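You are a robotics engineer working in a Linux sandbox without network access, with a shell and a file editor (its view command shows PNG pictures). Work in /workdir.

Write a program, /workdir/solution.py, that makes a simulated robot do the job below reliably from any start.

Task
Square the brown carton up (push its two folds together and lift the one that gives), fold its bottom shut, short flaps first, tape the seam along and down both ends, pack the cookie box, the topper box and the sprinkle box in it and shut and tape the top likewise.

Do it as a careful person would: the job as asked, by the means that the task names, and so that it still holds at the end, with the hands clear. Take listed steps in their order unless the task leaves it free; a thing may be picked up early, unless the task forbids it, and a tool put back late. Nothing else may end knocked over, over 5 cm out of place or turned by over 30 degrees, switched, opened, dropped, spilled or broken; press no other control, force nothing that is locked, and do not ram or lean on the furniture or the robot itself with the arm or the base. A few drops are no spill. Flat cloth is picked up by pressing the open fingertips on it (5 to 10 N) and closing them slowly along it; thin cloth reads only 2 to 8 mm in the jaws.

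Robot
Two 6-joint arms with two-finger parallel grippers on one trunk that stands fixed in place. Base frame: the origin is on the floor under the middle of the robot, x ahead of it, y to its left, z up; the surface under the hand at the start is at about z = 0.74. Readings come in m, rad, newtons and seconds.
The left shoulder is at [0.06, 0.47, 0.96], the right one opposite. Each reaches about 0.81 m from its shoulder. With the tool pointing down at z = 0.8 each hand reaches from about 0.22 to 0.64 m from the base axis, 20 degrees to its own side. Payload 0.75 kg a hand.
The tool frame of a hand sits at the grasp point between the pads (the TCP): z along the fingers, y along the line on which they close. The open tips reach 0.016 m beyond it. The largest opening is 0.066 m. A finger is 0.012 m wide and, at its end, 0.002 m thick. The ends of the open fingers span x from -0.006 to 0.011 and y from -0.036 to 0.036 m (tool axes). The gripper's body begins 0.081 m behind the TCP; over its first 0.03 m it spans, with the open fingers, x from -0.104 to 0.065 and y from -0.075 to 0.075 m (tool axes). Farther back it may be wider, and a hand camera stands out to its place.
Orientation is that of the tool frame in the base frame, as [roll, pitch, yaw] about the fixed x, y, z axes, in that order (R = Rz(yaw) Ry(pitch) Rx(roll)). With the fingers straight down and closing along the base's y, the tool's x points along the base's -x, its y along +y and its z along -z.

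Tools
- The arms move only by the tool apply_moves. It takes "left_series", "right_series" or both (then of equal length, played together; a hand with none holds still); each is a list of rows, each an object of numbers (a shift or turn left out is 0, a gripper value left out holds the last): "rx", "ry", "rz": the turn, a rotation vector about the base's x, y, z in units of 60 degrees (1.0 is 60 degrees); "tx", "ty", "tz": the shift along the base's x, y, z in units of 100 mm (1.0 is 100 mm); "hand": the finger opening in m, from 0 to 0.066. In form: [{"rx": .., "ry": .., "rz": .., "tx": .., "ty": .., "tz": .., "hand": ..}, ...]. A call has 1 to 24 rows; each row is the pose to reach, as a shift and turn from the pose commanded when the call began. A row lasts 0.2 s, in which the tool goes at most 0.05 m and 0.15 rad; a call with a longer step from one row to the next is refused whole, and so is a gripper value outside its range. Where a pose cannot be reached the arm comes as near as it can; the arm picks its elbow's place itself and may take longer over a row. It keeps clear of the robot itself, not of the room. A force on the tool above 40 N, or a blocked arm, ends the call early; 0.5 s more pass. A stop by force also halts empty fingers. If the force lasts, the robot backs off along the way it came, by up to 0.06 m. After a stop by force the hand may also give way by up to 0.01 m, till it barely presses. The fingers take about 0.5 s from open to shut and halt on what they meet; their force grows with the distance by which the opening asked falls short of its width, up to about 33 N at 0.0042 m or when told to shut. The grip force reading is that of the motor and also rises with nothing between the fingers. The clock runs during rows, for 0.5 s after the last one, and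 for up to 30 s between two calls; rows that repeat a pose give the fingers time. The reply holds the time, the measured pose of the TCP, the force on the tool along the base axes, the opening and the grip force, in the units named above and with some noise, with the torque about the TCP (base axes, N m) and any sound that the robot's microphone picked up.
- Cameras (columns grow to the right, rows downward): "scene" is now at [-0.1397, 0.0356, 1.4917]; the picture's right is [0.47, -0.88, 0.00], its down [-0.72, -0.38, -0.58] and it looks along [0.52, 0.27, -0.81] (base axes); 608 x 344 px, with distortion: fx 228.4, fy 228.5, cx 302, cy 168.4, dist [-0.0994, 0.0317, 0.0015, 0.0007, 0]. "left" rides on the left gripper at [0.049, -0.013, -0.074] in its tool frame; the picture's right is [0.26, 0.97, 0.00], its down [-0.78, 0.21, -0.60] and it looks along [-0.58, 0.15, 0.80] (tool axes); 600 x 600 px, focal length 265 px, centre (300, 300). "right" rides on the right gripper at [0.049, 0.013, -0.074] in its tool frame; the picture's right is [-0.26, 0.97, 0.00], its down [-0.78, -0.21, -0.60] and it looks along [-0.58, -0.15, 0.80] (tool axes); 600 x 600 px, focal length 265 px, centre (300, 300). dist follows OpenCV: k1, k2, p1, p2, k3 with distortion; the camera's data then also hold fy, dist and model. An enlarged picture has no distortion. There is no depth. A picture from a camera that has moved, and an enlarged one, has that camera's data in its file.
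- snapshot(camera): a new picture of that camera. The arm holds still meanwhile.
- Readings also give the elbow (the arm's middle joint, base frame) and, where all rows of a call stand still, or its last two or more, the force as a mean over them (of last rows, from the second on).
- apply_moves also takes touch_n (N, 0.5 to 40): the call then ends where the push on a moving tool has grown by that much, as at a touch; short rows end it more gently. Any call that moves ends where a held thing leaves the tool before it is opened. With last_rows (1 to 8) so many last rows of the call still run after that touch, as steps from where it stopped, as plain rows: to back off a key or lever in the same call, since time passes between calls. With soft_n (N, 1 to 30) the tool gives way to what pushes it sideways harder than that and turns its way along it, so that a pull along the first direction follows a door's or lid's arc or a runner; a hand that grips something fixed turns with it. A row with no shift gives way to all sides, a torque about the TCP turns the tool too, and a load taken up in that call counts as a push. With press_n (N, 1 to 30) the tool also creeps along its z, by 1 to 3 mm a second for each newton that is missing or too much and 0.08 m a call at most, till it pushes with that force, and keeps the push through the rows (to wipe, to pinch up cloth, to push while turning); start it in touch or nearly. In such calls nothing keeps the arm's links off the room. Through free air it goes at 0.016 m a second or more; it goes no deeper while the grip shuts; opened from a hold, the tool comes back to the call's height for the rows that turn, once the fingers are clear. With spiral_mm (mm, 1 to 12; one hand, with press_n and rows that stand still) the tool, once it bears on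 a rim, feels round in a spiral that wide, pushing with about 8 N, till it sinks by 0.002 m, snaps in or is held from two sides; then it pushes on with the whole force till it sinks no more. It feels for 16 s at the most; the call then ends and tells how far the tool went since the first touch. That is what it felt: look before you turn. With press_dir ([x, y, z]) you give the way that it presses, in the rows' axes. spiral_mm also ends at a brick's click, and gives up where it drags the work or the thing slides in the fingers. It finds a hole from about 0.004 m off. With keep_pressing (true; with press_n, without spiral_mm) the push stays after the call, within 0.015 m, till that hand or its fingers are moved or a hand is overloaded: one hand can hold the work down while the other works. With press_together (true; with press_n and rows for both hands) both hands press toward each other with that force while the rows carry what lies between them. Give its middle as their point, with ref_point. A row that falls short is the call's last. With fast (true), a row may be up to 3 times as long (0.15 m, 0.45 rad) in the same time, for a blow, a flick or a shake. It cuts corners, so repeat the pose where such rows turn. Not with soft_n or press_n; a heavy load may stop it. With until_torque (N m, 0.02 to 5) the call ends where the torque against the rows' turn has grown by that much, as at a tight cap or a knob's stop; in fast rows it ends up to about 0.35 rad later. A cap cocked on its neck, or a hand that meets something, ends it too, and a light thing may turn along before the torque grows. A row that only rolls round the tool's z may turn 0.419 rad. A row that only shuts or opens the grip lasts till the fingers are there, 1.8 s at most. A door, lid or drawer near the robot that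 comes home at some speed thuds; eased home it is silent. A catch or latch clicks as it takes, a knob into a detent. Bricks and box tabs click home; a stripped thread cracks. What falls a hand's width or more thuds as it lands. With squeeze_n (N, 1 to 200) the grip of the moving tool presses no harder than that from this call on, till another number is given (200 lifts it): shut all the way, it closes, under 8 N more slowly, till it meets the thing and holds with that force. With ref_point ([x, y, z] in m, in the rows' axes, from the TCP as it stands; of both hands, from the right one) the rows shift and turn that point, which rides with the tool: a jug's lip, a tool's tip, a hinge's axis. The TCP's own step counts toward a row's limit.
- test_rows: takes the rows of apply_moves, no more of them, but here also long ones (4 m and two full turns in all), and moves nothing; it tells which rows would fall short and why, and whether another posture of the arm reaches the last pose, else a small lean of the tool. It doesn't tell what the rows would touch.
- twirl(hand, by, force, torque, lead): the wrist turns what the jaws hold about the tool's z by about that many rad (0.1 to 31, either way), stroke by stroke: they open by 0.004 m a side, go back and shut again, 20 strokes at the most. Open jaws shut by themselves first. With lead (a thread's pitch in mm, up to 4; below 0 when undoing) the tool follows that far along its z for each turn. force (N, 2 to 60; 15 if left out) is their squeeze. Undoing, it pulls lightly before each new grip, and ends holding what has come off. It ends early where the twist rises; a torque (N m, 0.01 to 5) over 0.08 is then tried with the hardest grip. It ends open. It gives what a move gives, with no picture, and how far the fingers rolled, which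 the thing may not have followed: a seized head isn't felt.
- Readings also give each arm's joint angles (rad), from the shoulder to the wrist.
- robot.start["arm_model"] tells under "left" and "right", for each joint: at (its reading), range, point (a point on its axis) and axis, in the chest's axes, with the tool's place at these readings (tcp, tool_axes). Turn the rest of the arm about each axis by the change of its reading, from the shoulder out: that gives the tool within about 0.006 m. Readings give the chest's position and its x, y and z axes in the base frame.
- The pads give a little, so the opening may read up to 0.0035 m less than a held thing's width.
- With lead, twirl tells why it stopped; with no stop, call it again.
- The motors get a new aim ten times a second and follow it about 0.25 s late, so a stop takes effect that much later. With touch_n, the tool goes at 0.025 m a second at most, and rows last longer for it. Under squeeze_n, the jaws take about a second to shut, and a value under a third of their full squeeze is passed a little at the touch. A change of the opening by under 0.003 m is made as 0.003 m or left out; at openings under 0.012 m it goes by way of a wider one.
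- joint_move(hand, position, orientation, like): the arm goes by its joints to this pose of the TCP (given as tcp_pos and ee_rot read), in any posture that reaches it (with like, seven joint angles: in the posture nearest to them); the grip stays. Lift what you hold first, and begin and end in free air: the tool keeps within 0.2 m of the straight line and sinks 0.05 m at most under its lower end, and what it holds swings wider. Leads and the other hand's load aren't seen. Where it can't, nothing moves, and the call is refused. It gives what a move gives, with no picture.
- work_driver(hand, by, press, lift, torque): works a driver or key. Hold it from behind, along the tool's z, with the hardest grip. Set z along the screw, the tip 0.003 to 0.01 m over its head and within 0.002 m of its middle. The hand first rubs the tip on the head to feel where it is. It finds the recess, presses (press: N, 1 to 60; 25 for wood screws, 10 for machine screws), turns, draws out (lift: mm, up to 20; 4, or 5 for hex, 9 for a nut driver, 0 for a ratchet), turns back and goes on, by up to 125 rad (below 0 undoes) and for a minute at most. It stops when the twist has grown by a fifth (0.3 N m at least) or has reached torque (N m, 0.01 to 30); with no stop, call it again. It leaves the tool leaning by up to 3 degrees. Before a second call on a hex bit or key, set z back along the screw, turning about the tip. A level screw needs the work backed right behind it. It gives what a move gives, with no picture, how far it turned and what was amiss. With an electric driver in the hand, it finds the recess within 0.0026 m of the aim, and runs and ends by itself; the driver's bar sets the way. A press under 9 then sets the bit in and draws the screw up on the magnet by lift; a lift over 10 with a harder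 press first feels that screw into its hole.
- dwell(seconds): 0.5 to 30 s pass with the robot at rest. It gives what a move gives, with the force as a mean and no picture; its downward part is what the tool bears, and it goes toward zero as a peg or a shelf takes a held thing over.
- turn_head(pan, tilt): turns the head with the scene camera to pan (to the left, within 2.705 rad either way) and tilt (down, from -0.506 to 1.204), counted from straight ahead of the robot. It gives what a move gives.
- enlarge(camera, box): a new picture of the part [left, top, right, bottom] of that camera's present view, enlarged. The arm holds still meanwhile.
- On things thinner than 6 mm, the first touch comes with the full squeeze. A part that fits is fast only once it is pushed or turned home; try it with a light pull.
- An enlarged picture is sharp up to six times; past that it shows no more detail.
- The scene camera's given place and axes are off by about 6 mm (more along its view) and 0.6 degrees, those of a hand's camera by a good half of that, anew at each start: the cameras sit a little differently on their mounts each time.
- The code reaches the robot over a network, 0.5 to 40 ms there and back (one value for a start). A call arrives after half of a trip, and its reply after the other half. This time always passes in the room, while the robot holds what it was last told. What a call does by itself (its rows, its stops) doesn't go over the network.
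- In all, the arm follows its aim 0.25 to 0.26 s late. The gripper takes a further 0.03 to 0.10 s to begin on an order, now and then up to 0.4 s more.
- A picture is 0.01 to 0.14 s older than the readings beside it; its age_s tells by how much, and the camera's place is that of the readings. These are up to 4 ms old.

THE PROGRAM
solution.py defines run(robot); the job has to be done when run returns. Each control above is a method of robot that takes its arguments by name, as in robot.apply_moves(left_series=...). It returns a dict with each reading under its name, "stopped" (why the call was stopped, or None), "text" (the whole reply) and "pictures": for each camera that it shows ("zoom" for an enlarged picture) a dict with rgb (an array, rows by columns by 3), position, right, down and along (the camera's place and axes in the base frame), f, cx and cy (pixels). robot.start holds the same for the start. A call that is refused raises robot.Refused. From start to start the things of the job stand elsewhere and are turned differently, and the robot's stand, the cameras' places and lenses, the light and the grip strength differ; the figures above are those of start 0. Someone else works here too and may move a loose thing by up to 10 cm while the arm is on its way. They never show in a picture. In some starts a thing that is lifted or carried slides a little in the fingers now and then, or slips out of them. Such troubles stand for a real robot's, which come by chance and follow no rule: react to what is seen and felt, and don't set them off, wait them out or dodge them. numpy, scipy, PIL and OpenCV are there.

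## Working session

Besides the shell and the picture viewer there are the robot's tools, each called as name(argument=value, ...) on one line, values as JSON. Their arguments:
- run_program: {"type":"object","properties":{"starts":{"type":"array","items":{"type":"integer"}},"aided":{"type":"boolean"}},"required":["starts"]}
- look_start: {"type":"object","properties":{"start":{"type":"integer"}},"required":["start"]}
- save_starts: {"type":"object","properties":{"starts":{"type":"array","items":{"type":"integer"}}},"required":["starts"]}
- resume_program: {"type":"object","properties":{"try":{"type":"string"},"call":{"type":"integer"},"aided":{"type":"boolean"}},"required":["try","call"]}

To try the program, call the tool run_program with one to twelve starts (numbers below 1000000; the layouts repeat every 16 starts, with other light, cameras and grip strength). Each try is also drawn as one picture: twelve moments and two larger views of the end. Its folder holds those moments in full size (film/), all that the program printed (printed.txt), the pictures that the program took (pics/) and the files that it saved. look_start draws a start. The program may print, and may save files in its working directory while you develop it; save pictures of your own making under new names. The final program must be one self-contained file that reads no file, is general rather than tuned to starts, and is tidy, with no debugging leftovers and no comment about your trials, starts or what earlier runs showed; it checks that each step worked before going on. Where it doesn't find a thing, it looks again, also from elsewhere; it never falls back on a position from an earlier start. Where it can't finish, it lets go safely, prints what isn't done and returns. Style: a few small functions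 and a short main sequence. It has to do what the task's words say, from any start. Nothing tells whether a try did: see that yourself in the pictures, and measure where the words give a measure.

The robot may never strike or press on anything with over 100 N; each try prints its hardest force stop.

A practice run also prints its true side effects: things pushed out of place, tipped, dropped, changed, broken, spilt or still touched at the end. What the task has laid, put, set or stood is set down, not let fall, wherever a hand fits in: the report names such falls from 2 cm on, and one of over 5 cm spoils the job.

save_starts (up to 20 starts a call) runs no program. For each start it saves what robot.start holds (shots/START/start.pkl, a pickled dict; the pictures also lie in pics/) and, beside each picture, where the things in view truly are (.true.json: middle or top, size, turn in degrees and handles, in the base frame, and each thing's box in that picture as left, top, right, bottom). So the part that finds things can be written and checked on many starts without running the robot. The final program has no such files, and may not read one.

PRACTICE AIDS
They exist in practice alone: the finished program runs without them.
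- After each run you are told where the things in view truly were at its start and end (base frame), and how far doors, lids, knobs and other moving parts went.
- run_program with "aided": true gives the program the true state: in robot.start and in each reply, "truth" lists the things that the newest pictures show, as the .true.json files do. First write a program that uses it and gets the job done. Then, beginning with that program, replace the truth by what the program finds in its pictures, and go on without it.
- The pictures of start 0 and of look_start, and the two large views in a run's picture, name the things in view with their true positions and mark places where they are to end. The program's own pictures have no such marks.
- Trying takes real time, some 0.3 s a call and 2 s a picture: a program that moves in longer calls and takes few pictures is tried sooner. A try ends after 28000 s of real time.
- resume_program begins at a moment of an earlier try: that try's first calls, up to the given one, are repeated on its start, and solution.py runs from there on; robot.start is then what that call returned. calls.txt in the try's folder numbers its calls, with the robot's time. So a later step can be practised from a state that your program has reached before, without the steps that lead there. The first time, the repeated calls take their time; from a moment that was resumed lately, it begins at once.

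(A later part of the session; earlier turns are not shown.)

```bash
cd /workdir; for s in 22 24 39; do echo "=== $s"; sed -n '/== tape2/,$p' runs/066_start$s/log.txt | cut -c1-230 | head -60; done
```

```text
=== 22
== tape2 call 300 t=531 rt=1688
 see[301] carton top shut [507 -64] -54 skew-0 fl-45,-45 q0.97 err[4 4]-0.6
[301 531s] top shut: Bb90 Bt90 Bw89 fb90 ft90 lb90 lt90 lw91 rb90 rt90 rw91 c=[504 -68 790] y-53 t0 l[0 3 -4]w60 
[309 542s] gun gripped: Bb90 Bt90 Bw89 fb90 ft90 lt90 rb90 rt90 rw91 c=[503 -68 790] y-53 t0 l[3 4 -4]w60 r[1 1 0]w27 
[310 545s] reared: Bb90 Bt90 Bw89 fb90 ft90 lb90 lt90 rb90 rt90 rw91 c=[503 -68 790] y-53 t0 l[3 4 -4]w60 r[-1 -1 2]w22 
 see[319] roller err[3 5] -5 -2 q0.82
[319] felt top [85 62 -35] true[85 -48 61] cant[-1 1] lag[-2 -1 -2] sh[0 0 3]-45 Tq0.43 w21.7 c[-3 -5 0]1 g[-50 -5 -14] 
[325] bear [125 2 -52] true[126 2 8] cant[0 0] lag[1 -5 -9] sh[4 4 3]+0 Tq-0.66 w22.0 c[-3 -5 0]1 g[-49 -3 -15] 
[326] bear [125 30 -52] true[124 -8 19] cant[0 1] lag[5 2 2] sh[3 4 3]-5 Tq-0.93 w22.4 c[-3 -5 0]1 rip g[-49 0 -16] 
[327] far top [119 102 -49] true[82 -3 97] cant[4 2] lag[35 1 -2] sh[-2 4 3]+2 Tq-0.16 w22.4 c[-3 -5 0]1 rip g[-49 -1 -14] 
 see[333] roller err[0 0] -1 -3 q0.68
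[333] felt top [85 62 0] true[85 4 61] cant[-1 0] lag[0 -1 -3] sh[-2 4 7]+0 Tq0.19 w21.7 c[-1 -4 0]0 rip g[-46 -4 -14] 
[335] bear [85 62 0] true[83 0 61] cant[-1 2] lag[-1 0 1] sh[-4 6 7]+0 Tq0.29 w22.0 c[-1 -4 0]0 g[-46 -5 -13] 
[336] far edge [119 62 0] true[120 2 57] cant[-1 2] lag[-4 -3 4] sh[-4 6 7]-0 Tq0.15 w21.7 c[-1 -4 0]0 rip g[-45 -4 -14] 
[338] bear [90 62 0] true[84 2 61] cant[0 1] lag[3 -2 0] sh[-4 6 7]-0 Tq0.36 w21.7 c[0 -4 0]0 rip g[-46 -4 -13] 
[339] bear [60 62 0] true[62 -3 61] cant[-1 1] lag[-6 1 0] sh[-4 6 6]-2 Tq0.20 w21.7 c[0 -4 0]0 rip g[-46 -5 -14] 
[340] bear [30 62 0] true[33 4 61] cant[0 1] lag[-6 -2 0] sh[-4 6 6]+1 Tq0.16 w21.7 c[0 -4 0]0 rip g[-46 -5 -13] 
[341] bear [-3 62 0] true[1 -4 61] cant[-1 2] lag[-6 3 0] sh[-4 6 7]-2 Tq0.21 w21.7 c[0 -4 0]0 rip g[-46 -5 -13] 
[343] bear [-30 62 8] true[-30 7 61] cant[-1 1] lag[-2 -3 -1] sh[-4 6 7]+3 Tq0.10 w21.7 c[0 -4 0]0 rip g[-45 -5 -12] 
[344] bear [-60 62 8] true[-61 2 61] cant[-1 1] lag[0 -4 0] sh[-4 6 7]-3 Tq0.06 w21.7 c[0 -4 0]0 rip g[-44 -6 -12] 
[345] bear [-90 62 8] true[-90 0 61] cant[-1 2] lag[-1 -5 0] sh[-4 6 8]-4 Tq0.09 w21.7 c[0 -4 0]0 rip g[-44 -6 -12] 
[346] near top [-127 62 8] true[-126 -7 49] cant[-1 4] lag[-1 2 13] sh[-4 6 8]-5 Tq0.13 w21.7 c[0 -4 0]0 rip g[-44 -7 -11] 
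  !! 348 None {'heard': 'snap'}
 see[353] roller err[2 6] 0 -0 q0.76
[353] felt top [-90 62 80] true[-86 1 61] cant[1 0] lag[2 -4 -3] sh[-4 6 4]+0 Tq-0.28 w21.7 c[-4 -4 0]-0 g[-41 2 -10] 
[361] bear [-125 42 80] true[-125 3 46] cant[0 0] lag[-2 -3 -6] sh[-12 12 4]+0 Tq0.57 w22.0 c[-4 -5 0]0 g[-41 2 -8] 
[362] bear [-125 45 80] true[-124 -9 36] cant[-1 1] lag[-2 1 4] sh[-11 12 4]-3 Tq0.74 w22.0 c[-4 -5 0]0 g[-41 1 -7] 
[363] bear [-125 24 80] true[-123 -3 25] cant[-2 0] lag[0 -2 -6] sh[-8 12 4]+1 Tq0.54 w22.0 c[-4 -5 0]0 rip g[-41 1 -7] 
  !! 364 None {'heard': 'snap, rip'}
[364] bear [-125 4 74] true[-123 -7 -2] cant[-1 2] lag[0 0 1] sh[-8 12 4]-2 Tq0.64 w22.0 c[-4 -5 0]0 snap, rip g[-41 0 -7] 
  !! 365 None {'right hand out of reach, approached as far as the arm can': 'row 9 (row 9: the arm would meet the other arm; short by 0.006 m and 0.035 rad)'}
  !! 366 None {'right hand out of reach, approached as far as the arm can': 'row 1 (row 1: the arm would meet the other arm; short by 0.019 m and 0.087 rad)'}
Trouble: a hand does not reach its place
[366 619s] trouble: Bb90 Bt90 Bw89 fb90 ft90 lb90 lt90 lw91 rb90 rt90 c=[504 -69 790] y-53 t0 l[0 2 -10]w0 r[0 0 0]w22 
  !! 367 None {'right hand out of reach, approached as far as the arm can': 'row 1 (row 1: the arm would meet the other arm; short by 0.042 m and 0.105 rad)'}
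Trouble: a hand does not reach its place
[367 620s] trouble: Bb90 Bt90 Bw89 fb90 ft90 lb90 lt90 lw91 rb90 rt90 c=[504 -69 790] y-53 t0 l[1 3 -10]w0 r[0 0 0]w22 
  !! 368 None {'the left forearm leant on something, up to 5 N': ''}
  !! 369 stopped in row 3 (right hand): the force on the tool passed its limit at 40 N (the readings are from after the stop); th {'the left forearm leant on something, up to 5 N': '', 'heard': 'snap'}
Trouble: stopped in row 3 (right hand): the force on the tool passed its limit at 40 N (the readings are from after the stop); the commanded pose is now the measured one
[369 622s] trouble: Bb90 Bt90 Bw89 fb90 ft90 lb90 lt90 lw91 rb90 rt90 c=[504 -70 790] y-53 t0 l[-4 -1 -11]w0 r[0 0 0]w22 
  !! 370 stopped in row 3 (left hand): the arm was blocked; the commanded pose is now the measured one {'the left forearm leant on something, up to 10 N': ''}
Trouble: stopped in row 3 (left hand): the arm was blocked; the commanded pose is now the measured one
[370 623s] trouble: Bb90 Bt90 Bw89 fb90 ft90 lb90 lt90 lw91 rb90 rt90 c=[504 -70 790] y-53 t0 l[0 0 0]w0 r[0 0 0]w22 
  !! 371 None {'the left forearm leant on something, up to 7 N': ''}
 see[381] carton top shut [509 -69] -53 skew-0 fl-45,-45 q0.96 err[5 2]0.1
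[381 646s] top shut: ft90 lt90 lw91 c=[504 -70 790] y-53 t0 
 see[382] gun [542 -339]4 q0.90 err[10 1]-0.6
 see[386] gun [542 -340]4 q0.90 err[10 0]-0.6
[388 655s] gun gripped: fb90 ft90 lb90 lt90 lw91 c=[504 -70 790] y-53 t0 r[1 2 0]w27 
[389 658s] reared: Bt90 fb90 ft90 lb90 lt90 lw91 c=[504 -70 790] y-53 t0 r[1 1 1]w22 
 see[397] roller err[1 6] -0 1 q0.76
[397] felt top [-90 62 80] true[-82 -3 61] cant[2 0] lag[5 -3 -3] sh[0 0 3]+0 Tq-0.29 w21.7 c[-5 -4 0]0 g[-42 3 -10] 
[405] bear [-125 42 80] true[-125 3 42] cant[-1 0] lag[-1 -3 -4] sh[-10 10 3]+0 Tq0.53 w22.0 c[-4 -5 0]0 g[-42 3 -8] 
[406] bear [-125 45 80] true[-124 -4 35] cant[-1 1] lag[-2 1 4] sh[-9 10 3]-3 Tq0.69 w22.0 c[-4 -5 0]0 g[-43 1 -7] 
[407] bear [-125 24 80] true[-124 1 23] cant[-2 0] lag[0 -3 -5] sh[-7 10 3]+1 Tq0.47 w22.0 c[-4 -5 0]0 rip g[-42 1 -8] 
  !! 408 None {'heard': 'snap, rip'}
[408] bear [-125 4 74] true[-124 -6 -4] cant[-1 1] lag[-1 1 2] sh[-7 10 3]-3 Tq0.63 w22.0 c[-4 -5 0]0 snap, rip g[-43 0 -8] 
  !! 410 None {'right hand out of reach, approached as far as the arm can': 'row 1 (row 1: the arm would meet the other arm; short by 0.021 m and 0.052 rad)'}
Trouble: a hand does not reach its place
=== 24
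== tape2 call 342 t=584 rt=1786
 see[343] carton top shut [507 -64] -52 skew-0 fl-45,-45 q0.97 err[-4 3]-0.2
[343 584s] top shut: Bb90 Bt90 Bw89 fb90 ft90 lb90 lt91 lw91 rb90 rt90 rw91 c=[511 -66 790] y-52 t0 l[-2 2 -2]w60 
[351 595s] gun gripped: Bb90 Bt90 Bw89 fb90 ft90 lt91 rb90 rt90 rw91 c=[511 -66 790] y-51 t0 l[-1 2 -2]w60 r[0 -1 0]w23 
[352 598s] reared: Bb90 Bt90 Bw89 fb90 ft90 lb90 lt91 rb90 rt90 rw91 c=[511 -66 790] y-52 t0 l[-1 2 -2]w60 r[0 1 3]w22 
 see[361] roller err[-5 -9] 1 -0 q0.80
[361] felt top [85 62 -35] true[82 -38 62] cant[-1 -1] lag[-2 0 -2] sh[0 0 1]-45 Tq0.34 w21.9 c[6 -3 0]0 g[-52 -1 -7] 
[367] bear [125 2 -52] true[124 6 5] cant[-1 -1] lag[4 -2 -8] sh[6 1 1]+0 Tq-0.60 w22.4 c[6 -3 0]0 rip g[-53 4 -6] 
[368] bear [125 30 -52] true[119 4 9] cant[-1 0] lag[12 1 1] sh[2 1 1]-2 Tq-0.75 w24.5 c[6 -3 0]0 g[-50 10 -7] 
  !! 369 None {'heard': 'snap, rip, rip'}
[369] far top [119 102 -49] true[65 13 88] cant[0 -1] lag[42 0 -3] sh[-11 1 1]+1 Tq-0.18 w23.5 c[6 -3 0]1 snap, rip g[-46 7 -9] 
 see[375] roller err[1 -7] 1 4 q0.62
[375] felt top [85 62 0] true[71 18 63] cant[-1 -5] lag[0 0 -3] sh[-11 1 9]+0 Tq0.17 w21.8 c[7 -2 0]0 g[-44 -2 -9] 
[377] bear [85 62 0] true[81 -7 62] cant[-1 -3] lag[-4 2 1] sh[-5 -14 9]+0 Tq0.26 w21.8 c[7 -2 0]0 g[-45 -1 -8] 
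[378] far edge [119 62 0] true[112 -5 60] cant[0 -2] lag[-2 -1 2] sh[-5 -14 8]+2 Tq0.06 w21.8 c[7 -2 0]0 rip g[-45 -2 -8] 
[380] bear [90 62 0] true[81 -5 61] cant[0 -2] lag[0 1 1] sh[-5 -14 8]+2 Tq0.34 w21.8 c[7 -2 0]0 rip g[-46 -1 -7] 
[381] bear [60 62 0] true[58 -11 62] cant[-1 -1] lag[-6 2 0] sh[-5 -14 8]+1 Tq0.15 w21.8 c[7 -2 0]0 rip g[-45 -2 -7] 
[382] bear [30 62 0] true[30 -7 62] cant[-1 -2] lag[-8 3 0] sh[-5 -14 8]+2 Tq0.18 w21.8 c[7 -2 0]0 rip g[-45 -2 -7] 
[383] bear [-3 62 0] true[-5 -7 62] cant[-1 -2] lag[-6 4 0] sh[-5 -14 8]+3 Tq0.16 w21.8 c[7 -2 0]0 rip g[-45 -2 -7] 
[385] bear [-30 62 8] true[-34 -1 62] cant[0 -2] lag[-2 -2 0] sh[-5 -14 8]+4 Tq0.07 w21.8 c[7 -2 0]0 rip g[-44 -3 -6] 
[386] bear [-60 62 8] true[-63 -6 62] cant[0 -2] lag[-2 -2 0] sh[-5 -14 8]-2 Tq0.09 w21.8 c[7 -2 0]0 rip g[-44 -4 -6] 
[387] bear [-90 62 8] true[-94 -6 62] cant[0 -2] lag[-1 -2 0] sh[-5 -14 8]-2 Tq0.09 w21.8 c[7 -2 0]0 rip g[-44 -4 -6] 
[388] near top [-127 62 8] true[-133 -12 49] cant[0 0] lag[1 5 12] sh[-5 -14 9]-2 Tq0.17 w21.8 c[7 -2 0]0 g[-43 -4 -5] 
  !! 390 None {'heard': 'snap'}
 see[396] roller err[3 2] 1 3 q0.79
[396] felt top [-90 62 80] true[-91 -4 62] cant[5 -1] lag[4 -3 -2] sh[-5 -14 -1]+0 Tq-0.23 w21.8 c[4 -3 0]0 g[-39 0 -4] 
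[404] bear [-125 42 80] true[-124 -3 39] cant[-2 0] lag[-4 -3 -5] sh[-9 -7 -1]+0 Tq0.58 w22.6 c[4 -3 0]0 g[-39 -2 -1] 
[405] bear [-125 45 80] true[-122 -8 26] cant[-1 0] lag[-4 1 3] sh[-6 -7 -1]-3 Tq0.62 w23.5 c[4 -3 0]0 rip g[-39 -5 -1] 
[406] bear [-125 24 80] true[-121 -3 12] cant[-1 0] lag[-1 -2 -4] sh[-2 -7 -1]+1 Tq0.60 w23.5 c[4 -3 0]0 rip g[-38 -6 -1] 
  !! 407 None {'heard': 'snap, rip'}
[407] bear [-125 4 74] true[-115 -7 -23] cant[-2 1] lag[-9 1 3] sh[-1 -7 -1]-2 Tq0.70 w24.7 c[4 -3 0]0 snap, rip g[-38 -9 -2] 
  !! 408 None {'right hand out of reach, approached as far as the arm can': 'row 8 (row 8: the arm would meet the other arm; short by 0.017 m and 0.105 rad)'}
Trouble: a hand does not reach its place
[408 672s] trouble: Bb90 Bt90 Bw89 fb90 ft90 lb90 lt91 lw91 rb90 rt90 c=[511 -67 790] y-52 t0 l[2 4 -8]w0 r[0 0 0]w25 
  !! 409 None {'right hand out of reach, approached as far as the arm can': 'row 1 (row 1: the arm would meet the other arm; short by 0.02 m and 0.105 rad)'}
Trouble: a hand does not reach its place
[409 672s] trouble: Bb90 Bt90 Bw89 fb90 ft90 lb90 lt91 lw91 rb90 rt90 c=[511 -67 790] y-52 t0 l[2 4 -8]w0 r[0 0 0]w25 
  !! 410 None {'heard': 'snap'}
 see[420] carton top shut [508 -67] -50 skew0 fl-45,-45 q0.97 err[-3 0]1.0
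[420 695s] top shut: ft90 lt91 lw91 c=[511 -67 790] y-51 t0 
 see[421] gun [460 -324]8 q0.93 err[-1 0]-0.9
[427 705s] gun gripped: fb90 ft90 lb90 lt91 lw91 c=[511 -67 790] y-51 t0 r[0 0 0]w23 
[428 708s] reared: Bb90 Bt90 fb90 ft90 lb90 lt91 lw91 rt90 c=[511 -67 790] y-51 t0 r[1 1 3]w22 
 see[437] roller err[1 3] 1 3 q0.78
[437] felt top [-90 62 80] true[-88 8 61] cant[6 -1] lag[5 -3 -2] sh[0 0 -2]+0 Tq-0.20 w21.9 c[3 -2 0]-0 g[-45 0 -3] 
[445] bear [-125 42 80] true[-124 -7 39] cant[-2 0] lag[-2 -2 -5] sh[-5 -5 -2]+0 Tq0.54 w22.4 c[3 -2 0]-0 g[-45 -2 0] 
[446] bear [-125 45 80] true[-121 -7 30] cant[-2 1] lag[-4 1 2] sh[-3 -5 -2]-2 Tq0.56 w23.1 c[3 -2 0]-0 rip g[-45 -5 0] 
[447] bear [-125 24 80] true[-121 -2 15] cant[-2 0] lag[-1 -2 -4] sh[2 -5 -2]+1 Tq0.56 w23.1 c[3 -2 0]-0 rip g[-46 -6 0] 
  !! 448 None {'heard': 'snap, rip'}
[448] bear [-125 4 74] true[-118 -8 -19] cant[-2 1] lag[-7 1 2] sh[2 -5 -2]-2 Tq0.69 w24.3 c[3 -2 0]-0 snap, rip g[-44 -10 0] 
  !! 449 None {'right hand out of reach, approached as far as the arm can': 'row 7 (row 7: the arm would meet the other arm; short by 0.004 m and 0.017 rad)'}
  !! 450 None {'right hand out of reach, approached as far as the arm can': 'row 1 (row 1: the arm would meet the other arm; short by 0.01 m and 0.07 rad)'}
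  !! 451 None {'right hand out of reach, approached as far as the arm can': 'row 1 (row 1: the arm would meet the other arm; short by 0.024 m and 0.087 rad)'}
Trouble: a hand does not reach its place
[451 740s] trouble: Bb90 Bt90 Bw89 fb90 ft90 lb90 lt91 lw91 rb90 rt90 c=[511 -67 790] y-52 t0 l[-1 1 -8]w0 r[0 0 0]w24 
  !! 452 None {'right hand out of reach, approached as far as the arm can': 'row 1 (row 1: the arm would meet the other arm; short by 0.02 m and 0.14 rad)'}
Trouble: a hand does not reach its place
[452 741s] trouble: Bb90 Bt90 Bw89 fb90 ft90 lb90 lt91 lw91 rb90 rt90 c=[511 -67 790] y-52 t0 l[-1 1 -8]w0 r[0 0 0]w24 
  !! 453 None {'heard': 'snap'}
 see[463] carton top shut [508 -68] -51 skew0 fl-45,-45 q0.97 err[-3 -1]0.6
=== 39
== tape2 call 306 t=546 rt=1662
 see[307] carton top shut [507 -50] -49 skew-0 fl-45,-45 q0.86 err[-6 6]-0.2
[307 546s] top shut: Bb90 Bt90 Bw89 fb90 ft90 lb90 lt91 lw91 rb90 rt90 rw91 c=[513 -55 790] y-49 t0 l[-3 -3 1]w60 
 see[309] gun [542 -263]23 q0.94 err[-3 10]-0.9
 see[313] gun [542 -263]23 q0.95 err[-3 10]-1.0
[315 561s] gun gripped: Bb90 Bt90 Bw89 fb90 ft90 lt91 lw91 rb90 rt90 rw91 c=[513 -55 790] y-49 t0 l[0 -1 1]w60 r[0 0 0]w21 
[316 565s] reared: Bb90 Bt90 Bw89 fb90 ft90 lt91 lw91 rb90 rt90 rw91 c=[513 -55 790] y-49 t0 l[0 -1 1]w60 r[0 4 2]w21 
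 see[323] roller err[-12 -14] -3 -6 q0.74
[323] felt top [85 62 -35] true[89 -49 63] cant[0 1] lag[-4 -2 -3] sh[0 0 14]-45 Tq0.24 w20.8 c[10 -10 0]1 g[-48 -13 -9] 
[329] bear [125 2 -52] true[126 11 11] cant[0 0] lag[1 -1 -8] sh[9 19 14]+0 Tq-0.78 w20.8 c[11 -10 0]1 rip g[-52 -12 -11] 
[330] bear [125 30 -52] true[125 8 27] cant[-1 1] lag[2 3 2] sh[8 19 14]-1 Tq-0.89 w21.1 c[11 -10 0]1 rip g[-53 -11 -11] 
  !! 331 None {'heard': 'rip, snap'}
[331] far top [119 102 -49] true[82 15 105] cant[3 1] lag[37 0 -4] sh[6 19 14]+3 Tq-0.23 w21.1 c[11 -10 0]1 rip, snap g[-52 -12 -10] 
 see[337] roller err[-3 -11] 0 -5 q0.66
[337] felt top [85 62 0] true[95 11 62] cant[-1 1] lag[-2 3 -3] sh[6 19 14]+0 Tq0.24 w20.8 c[12 -8 0]0 rip g[-39 -14 -7] 
[339] bear [85 62 0] true[78 1 62] cant[0 2] lag[-2 5 1] sh[-12 13 14]+0 Tq0.39 w20.8 c[12 -8 0]0 rip g[-40 -14 -7] 
[340] far edge [119 62 0] true[108 11 61] cant[0 2] lag[2 -1 0] sh[-12 13 14]+5 Tq0.31 w20.8 c[12 -8 0]0 rip g[-40 -13 -7] 
[342] bear [90 62 0] true[78 6 61] cant[0 2] lag[2 2 0] sh[-12 13 14]+5 Tq0.49 w20.8 c[12 -8 0]0 rip g[-39 -14 -7] 
[343] bear [60 62 0] true[59 3 62] cant[-1 2] lag[-8 4 0] sh[-12 13 14]+2 Tq0.17 w20.8 c[12 -8 0]0 rip g[-39 -14 -7] 
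[344] bear [30 62 0] true[31 5 62] cant[-1 2] lag[-9 3 0] sh[-12 13 14]+4 Tq0.20 w20.8 c[12 -8 0]0 rip g[-39 -14 -6] 
[345] bear [-3 62 0] true[-1 5 62] cant[0 3] lag[-9 2 0] sh[-12 13 14]+3 Tq0.16 w20.8 c[12 -8 0]0 rip g[-38 -15 -5] 
[347] bear [-30 62 8] true[-32 7 62] cant[0 3] lag[-2 1 0] sh[-12 13 15]+2 Tq0.20 w20.8 c[12 -8 0]0 rip g[-36 -15 -4] 
[348] bear [-60 62 8] true[-62 7 62] cant[0 3] lag[-2 -2 0] sh[-12 13 15]+1 Tq0.14 w20.8 c[12 -8 0]0 rip g[-36 -15 -3] 
[349] bear [-90 62 8] true[-92 5 62] cant[0 3] lag[-2 -2 0] sh[-12 13 15]-2 Tq0.10 w20.8 c[12 -7 0]0 rip g[-36 -15 -2] 
[350] near top [-127 62 8] true[-131 -1 49] cant[0 4] lag[0 6 13] sh[-12 13 15]-2 Tq0.19 w20.8 c[12 -7 0]0 rip g[-35 -16 -1] 
  !! 352 None {'heard': 'snap'}
 see[358] roller err[-7 -7] -1 -4 q0.70
[358] felt top [-90 62 80] true[-90 9 60] cant[1 0] lag[1 -2 -3] sh[-12 13 3]+0 Tq-0.30 w20.8 c[8 -8 0]0 g[-26 5 0] 
[366] bear [-125 42 80] true[-119 17 55] cant[4 0] lag[-9 -5 -14] sh[-18 15 3]+0 Tq-0.10 w20.8 c[10 -9 0]0 rip g[-26 6 -1] 
[367] bear [-125 42 80] true[-113 12 59] cant[4 -1] lag[-7 -3 -17] sh[-9 15 3]-5 Tq-0.51 w20.8 c[10 -9 0]0 g[-26 6 -1] 
[368] bear [-125 42 80] true[-82 15 60] cant[2 -1] lag[-31 -5 -17] sh[-1 15 3]-3 Tq-0.71 w20.8 c[10 -9 0]0 rip g[-26 7 -2] 
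[369] bear [-125 42 80] true[-79 8 59] cant[5 0] lag[-3 -1 -16] sh[29 15 3]-5 Tq-0.60 w20.8 c[10 -9 0]0 g[-26 7 -2] 
[370] bear [-125 45 80] true[-80 10 60] cant[4 0] lag[1 -3 -15] sh[32 15 3]-1 Tq-0.01 w20.8 c[10 -9 0]0 g[-27 6 -1] 
[371] bear [-125 24 80] true[-78 8 57] cant[2 -2] lag[-2 -7 -30] sh[31 15 3]-3 Tq-0.95 w21.3 c[10 -9 0]0 g[-27 7 0] 
[372] bear [-125 4 74] true[-78 7 50] cant[5 -1] lag[4 -5 -31] sh[33 15 3]-7 Tq-1.30 w22.9 c[10 -9 0]0 rip g[-25 10 -3] 
[376] cut [-130 5 30] true[-133 -18 34] cant[6 6] lag[34 -3 -36] sh[-16 15 3]-5 Tq0.28 w20.8 c[10 -9 0]0 g[-31 -10 2] 
  !! 377 None {'right hand out of reach, approached as far as the arm can': 'row 3 (row 3: the arm would meet the other arm; short by 0.022 m and 0.017 rad)'}
Trouble: a hand does not reach its place
[377 646s] trouble: Bb90 Bt90 Bw89 fb90 ft90 lb90 lt91 lw91 rt90 rw91 c=[515 -57 790] y-49 t0 l[-2 1 -4]w0 r[0 0 0]w21 
  !! 379 None {'heard': 'snap'}
 see[388] carton top shut [509 -55] -49 skew0 fl-45,-45 q0.87
[388 670s] top shut: ft90 lt91 
 see[389] gun [546 -262]24 q0.94 err[-2 11]-1.4
 see[393] gun [545 -263]24 q0.94 err[-3 11]-1.4
[395 681s] gun gripped: Bb90 Bt90 Bw89 fb90 ft90 lb90 lt91 lw91 c=[515 -57 790] y-49 t0 r[0 1 1]w21 
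[396 685s] reared: Bb90 Bt90 Bw89 fb90 ft90 lb90 lt91 lw91 rb90 rt90 c=[515 -57 790] y-49 t0 r[-2 3 4]w21 
 see[405] roller err[-9 -7] -1 -3 q0.72
[405] felt top [-90 62 80] true[-68 -4 60] cant[1 0] lag[2 -3 -3] sh[0 0 0]+0 Tq-0.29 w20.8 c[8 -8 0]0 g[-26 5 -2] 
[413] bear [-125 42 80] true[-126 4 41] cant[-1 1] lag[-3 -2 -6] sh[-17 17 0]+0 Tq0.61 w21.1 c[9 -9 0]1 g[-26 5 2] 
[414] bear [-125 45 80] true[-125 1 36] cant[0 2] lag[-2 2 3] sh[-15 17 0]-2 Tq0.79 w21.1 c[10 -11 0]1 g[-26 5 1] 
[415] bear [-125 24 80] true[-126 7 23] cant[-1 1] lag[0 -2 -8] sh[-13 17 0]+2 Tq0.46 w21.1 c[10 -11 0]1 rip g[-26 5 2] 
  !! 416 None {'heard': 'snap, rip'}
[416] bear [-125 4 74] true[-126 -3 -3] cant[-1 2] lag[0 4 -1] sh[-13 17 0]-2 Tq0.65 w21.1 c[10 -11 0]1 snap, rip g[-26 3 1] 
  !! 417 None {'right hand out of reach, approached as far as the arm can': 'row 9 (row 9: the arm would meet the other arm; short by 0.005 m and 0.035 rad)'}
  !! 418 None {'right hand out of reach, approached as far as the arm can': 'row 1 (row 1: the arm would meet the other arm; short by 0.018 m and 0.087 rad)'}
Trouble: a hand does not reach its place
[418 718s] trouble: Bb90 Bt90 Bw89 fb90 ft90 lb90 lt91 lw91 rb90 rt90 c=[516 -59 790] y-48 t0 l[-2 1 -4]w0 r[0 0 0]w21 
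  !! 419 None {'the left forearm leant on something, up to 5 N': ''}
  !! 420 stopped in row 3 (right hand): the force on the tool passed its limit at 40 N (the readings are from after the stop); th {'the left forearm leant on something, up to 5 N': '', 'heard': 'snap'}
Trouble: stopped in row 3 (right hand): the force on the tool passed its limit at 40 N (the readings are from after the stop); the commanded pose is now the measured one
```

```bash
cd /workdir; diff <(sed -n '/def slide_shut/,/^# ---/p' src_062/f_top.py) <(sed -n '/def slide_shut/,/^# ---/p' src/f_top.py)
```

```text
3c3,5
<     goal = Spot(vec(0.503, max(-0.065, b.gun_home.c[1] + 0.21), ON_BOTTOM), -42)
---
>     y = max(-0.065, b.gun_home.c[1] + 0.21)
>     x, yaw = (np.interp(y, (-0.065, 0), ends) for ends in ((0.505, 0.485), (-53, -44)))
>     goal = Spot(vec(x, y, ON_BOTTOM), yaw)
```

```bash
cd /workdir; for s in 29 41 44; do echo "=== $s"; grep -n -B7 -A14 "held thing left" runs/066_start$s/log.txt | grep -v "^.*Trouble: stopped" | cut -c1-200 | head -70; done
```

```text
=== 29
118-== cookie call 211 t=394 rt=1203
119- see[212] carton upright [362 32] -20 skew0 fl-39,-51 q0.98 err[-6 1]0.4
120-[212 394s] upright: Bt-44 ft-50 c=[367 30 790] y-20 t0 
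121- see[215] cookie@left [515 409]-9 q0.74 err[4 7]0.4
122- see[215] cookie@left [515 409]171 q0.74 err[4 7]0.4
123-[218 402s] astride: Bt-44 Bw88 ft-50 c=[368 31 790] y-19 t0 l[1 -1 0]w66 coo[-0.6 1.4 27.4] 
124-[220 405s] gripped: Bt-44 Bw88 ft-50 c=[368 31 790] y-19 t0 l[2 -1 0]w55 coo[-1.7 5.4 15.9] 
125:  !! 221 stopped in row 5 (left hand): the held thing left the tool; the commanded pose is now the measured one {}
127-[221 408s] trouble: Bt-44 Bw88 ft-50 c=[368 31 790] y-19 t0 l[0 0 0]w0 
128- see[225] carton upright [362 31] -20 skew0 fl-39,-51 q0.98 err[-5 1]0.6
129-[225 411s] upright: Bt-44 ft-50 c=[367 30 790] y-20 t0 
130- see[228] inside@left 0.000
131- see[231] cookie [507 422]-10 q0.95 err[-2 2]-0.0
132- see[233] cookie@left [501 418]-9 q0.75 err[2 7]0.9
133- see[233] cookie@left [501 418]-9 q0.75 err[2 7]0.9
134-[235 428s] astride: Bb90 Bt-44 Bw88 ft-50 c=[368 31 790] y-19 t0 l[0 0 1]w66 coo[-2.4 6.5 25.9] 
135-[237 431s] gripped: Bb90 Bt-44 Bw88 ft-50 c=[368 31 790] y-19 t0 l[-1 1 1]w55 coo[-2.1 5.6 14.8] 
136-[239 437s] over: Bb90 Bt-44 Bw88 fb90 ft-50 lb91 lw92 rb90 rw92 c=[368 31 790] y-19 t0 l[0 -1 0]w55 coo[-5 8 95] 
137-[241 440s] set down: Bb90 Bt-44 Bw88 fb90 ft-50 lb91 lw92 rb90 rw92 c=[368 31 790] y-19 t0 l[-1 -1 0]w55 coo[-52 -4 -16] 
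138- see[245] inside@left 0.059
139-== topper call 247 t=449 rt=1360
140- see[248] carton upright [362 31] -20 skew0 fl-39,-51 q0.97 err[-5 1]0.0
=== 41
184-[350] bear [-125 42 80] true[-125 1 46] cant[0 -1] lag[-1 -2 -7] sh[-4 -11 0]+0 Tq0.47 w22.0 c[5 -2 0]0 g[-46 0 -3] 
185-[351] bear [-125 45 80] true[-124 -9 36] cant[-2 0] lag[-3 0 3] sh[-2 -11 0]-2 Tq0.72 w22.6 c[5 -2 0]0 g[-46 -2 -2] 
186-[352] bear [-125 24 80] true[-124 -3 23] cant[-2 -1] lag[0 -3 -5] sh[0 -11 0]+0 Tq0.54 w22.4 c[5 -2 0]0 rip g[-46 -3 -2] 
187-  !! 353 None {'heard': 'snap, rip'}
188-[353] bear [-125 4 74] true[-123 -11 -2] cant[-2 0] lag[-1 0 -2] sh[0 -11 0]-3 Tq0.62 w22.4 c[5 -2 0]0 snap, rip g[-47 -3 -2] 
189-[357] cut [-130 5 30] true[-147 -9 -3] cant[0 0] lag[5 5 2] sh[-11 -11 0]+0 Tq0.51 w22.4 c[5 -2 0]0 g[-49 -6 -3] 
190-  !! 358 None {'heard': 'snap'}
191:  !! 359 stopped in row 20 (right hand): the held thing left the tool; the commanded pose is now the measured one {}
193-[359 608s] trouble: Bb90 Bt90 Bw88 fb90 ft90 lb90 lt90 lw92 rb90 rt90 c=[509 -54 790] y-52 t0 l[0 0 0]w0 r[0 0 0]w0 
194- see[366] carton top shut [505 -55] -52 skew0 fl-45,-45 q0.97
195-[366 620s] top shut: ft90 lt90 
196- see[370] tape@right [14 13 13 13]
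197- see[370] tape@right [16 8 0 0 0 0 0 1 16 16 16 16 16 16 16 16 16 16 16 16 16 17 16 17]
198- see[370] tape@right [10 10 11 10]
199- see[371] carton top shut [505 -55] -51 skew0 fl-45,-45 q0.97 err[-4 -1]0.4
200-[371 626s] top shut: ft90 lt90 lw92 c=[509 -54 790] y-52 t0 
201- see[374] gun [477 -301]-37 q0.52 err[8 9]-1.4
202- see[374] gun [518 -66]237 q0.29 err[-96 222]-86.6
203- see[375] gun [478 -301]-38 q0.53 err[10 9]-1.6
204- see[375] gun [521 -69]238 q0.18 err[-92 222]-86.4
205- see[376] gun@right [462 -355]8 q0.28 err[28 -44]44.1
206- see[376] gun@right [459 -309]318 q0.68 err[-2 -9]-5.9
=== 44
113-[209 361s] upright: Bt-45 Bw89 ft-51 rt1 c=[366 20 790] y-19 t0 
114-== cookie call 209 t=361 rt=1122
115- see[210] carton upright [362 26] -18 skew0 fl-43,-51 q0.98 err[-4 7]0.7
116-[210 361s] upright: Bt-45 Bw89 ft-51 rt1 c=[366 20 790] y-19 t0 
117- see[213] cookie@left [371 480]135 q0.78 err[-9 -6]1.7
118-[215 368s] astride: Bb90 Bt-45 Bw89 ft-51 c=[366 20 790] y-19 t0 l[0 1 0]w66 coo[-8.3 6.3 26.4] 
119-[217 371s] gripped: Bb90 Bt-45 Bw89 ft-51 c=[366 20 790] y-19 t0 l[-1 2 1]w55 coo[-6.6 3.5 15. ] 
120:  !! 218 stopped in row 5 (left hand): the held thing left the tool; the commanded pose is now the measured one {}
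122-[218 373s] trouble: Bt-45 Bw89 ft-51 rt1 c=[366 20 790] y-19 t0 l[0 0 0]w32 
123-  !! 220 stopped in row 9 (left hand): the force on the tool passed its limit at 40 N (the readings are from after the stop); the {}
125-[220 377s] trouble: Bb90 Bt-45 Bw89 ft-51 c=[366 20 790] y-19 t0 l[0 0 0]w0 
126-  ?? 222 right limit [ 0.284 -0.166  1.095 -0.     2.212  0.284] [ 0.3   -0.4    1.246]
127- see[224] carton upright [364 27] -18 skew-0 fl-41,-52 q0.98 err[-2 7]0.7
128-[224 381s] upright: Bt-45 Bw89 ft-51 rt1 c=[366 20 790] y-19 t0 
129- see[227] inside@left 0.000
130- see[230] cookie [367 478]138 q0.93 err[-9 1]0.4
131- see[232] cookie@left [363 475]140 q0.78 err[-10 -5]2.1
132-[234 397s] astride: Bb90 Bt-45 Bw89 ft-51 c=[366 20 790] y-19 t0 l[0 0 -1]w66 coo[-10.2 3.7 27.7] 
133-[236 400s] gripped: Bb90 Bt-45 Bw89 ft-51 c=[366 20 790] y-19 t0 l[0 0 0]w55 coo[-10.3 2.9 15.7] 
134-[238 407s] over: Bb90 Bt-45 Bw89 fb90 ft-51 lb91 lt2 lw91 rb91 rt1 rw91 c=[366 20 790] y-19 t0 l[5 -1 1]w55 coo[-2 12 90] 
135-[240 410s] set down: Bb90 Bt-45 Bw89 fb90 ft-51 lb91 lt2 lw91 rb90 rt1 rw91 c=[366 20 790] y-19 t0 l[-1 0 1]w55 coo[-44 2 -20] 
--
137-== topper call 246 t=419 rt=1275
138- see[247] carton upright [366 26] -18 skew0 fl-42,-52 q0.97 err[0 6]0.9
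139-[247 419s] upright: Bt-45 Bw89 ft-51 rt1 c=[366 20 790] y-19 t0 coo[-49 3 -24] 
140- see[250] topper@left [612 365]142 q0.68 err[-9 -4]1.1
141- see[250] topper@left [612 365]142 q0.68 err[-9 -4]1.1
142-[252 426s] astride: Bb90 Bt-45 Bw89 ft-51 c=[366 20 790] y-19 t0 l[0 1 0]w66 top[-6.4 3.7 26.1] 
143-[254 429s] gripped: Bb90 Bt-45 Bw89 ft-51 c=[366 20 790] y-19 t0 l[-3 3 -4]w49 top[-3.6 3. 18.1] 
144:  !! 255 stopped in row 6 (left hand): the held thing left the tool; the commanded pose is now the measured one {}
146-[255 431s] trouble: Bt-45 Bw89 ft-51 lt2 c=[366 20 790] y-19 t0 l[0 0 0]w22 
147-  ?? 257 left wrist 0.585 [0.612 0.365 0.971]
148-  ?? 259 right limit [ 0.284 -0.101  0.928 -0.     2.315  0.284] [ 0.3   -0.4    1.268]
149-  !! 259 None {'right hand out of reach, approached as far as the arm can': 'row 5 (row 5: joint 5 at its end (1 is at the shoulder); short by 0.025 m and 0.0 rad)'}
150-Trouble: a hand does not reach its place
151-[259 438s] trouble: Bt-45 Bw89 lt2 c=[366 20 790] y-19 t0 l[-1 0 -2]w0 
152-  ?? 260 right limit [ 0.277 -0.181  1.12  -0.001  2.196  0.278] [ 0.299 -0.402  1.243]
153-  ?? 261 right limit [ 0.277 -0.181  1.12  -0.001  2.196  0.278] [ 0.299 -0.402  1.243]
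154- see[263] carton upright [364 27] -18 skew-0 fl-40,-52 q0.97 err[-2 7]0.8
155-[263 442s] upright: Bt-45 Bw89 ft-51 rt1 c=[366 20 790] y-19 t0 coo[-49 3 -24] 
156- see[266] inside@left 0.000
157- see[269] topper [590 379]155 q0.89 err[-6 7]3.5
158- see[271] topper@left [583 372]153 q0.74 err[-9 -3]1.5
159- see[271] topper@left [582 372]152 q0.72 err[-9 -3]1.2
```

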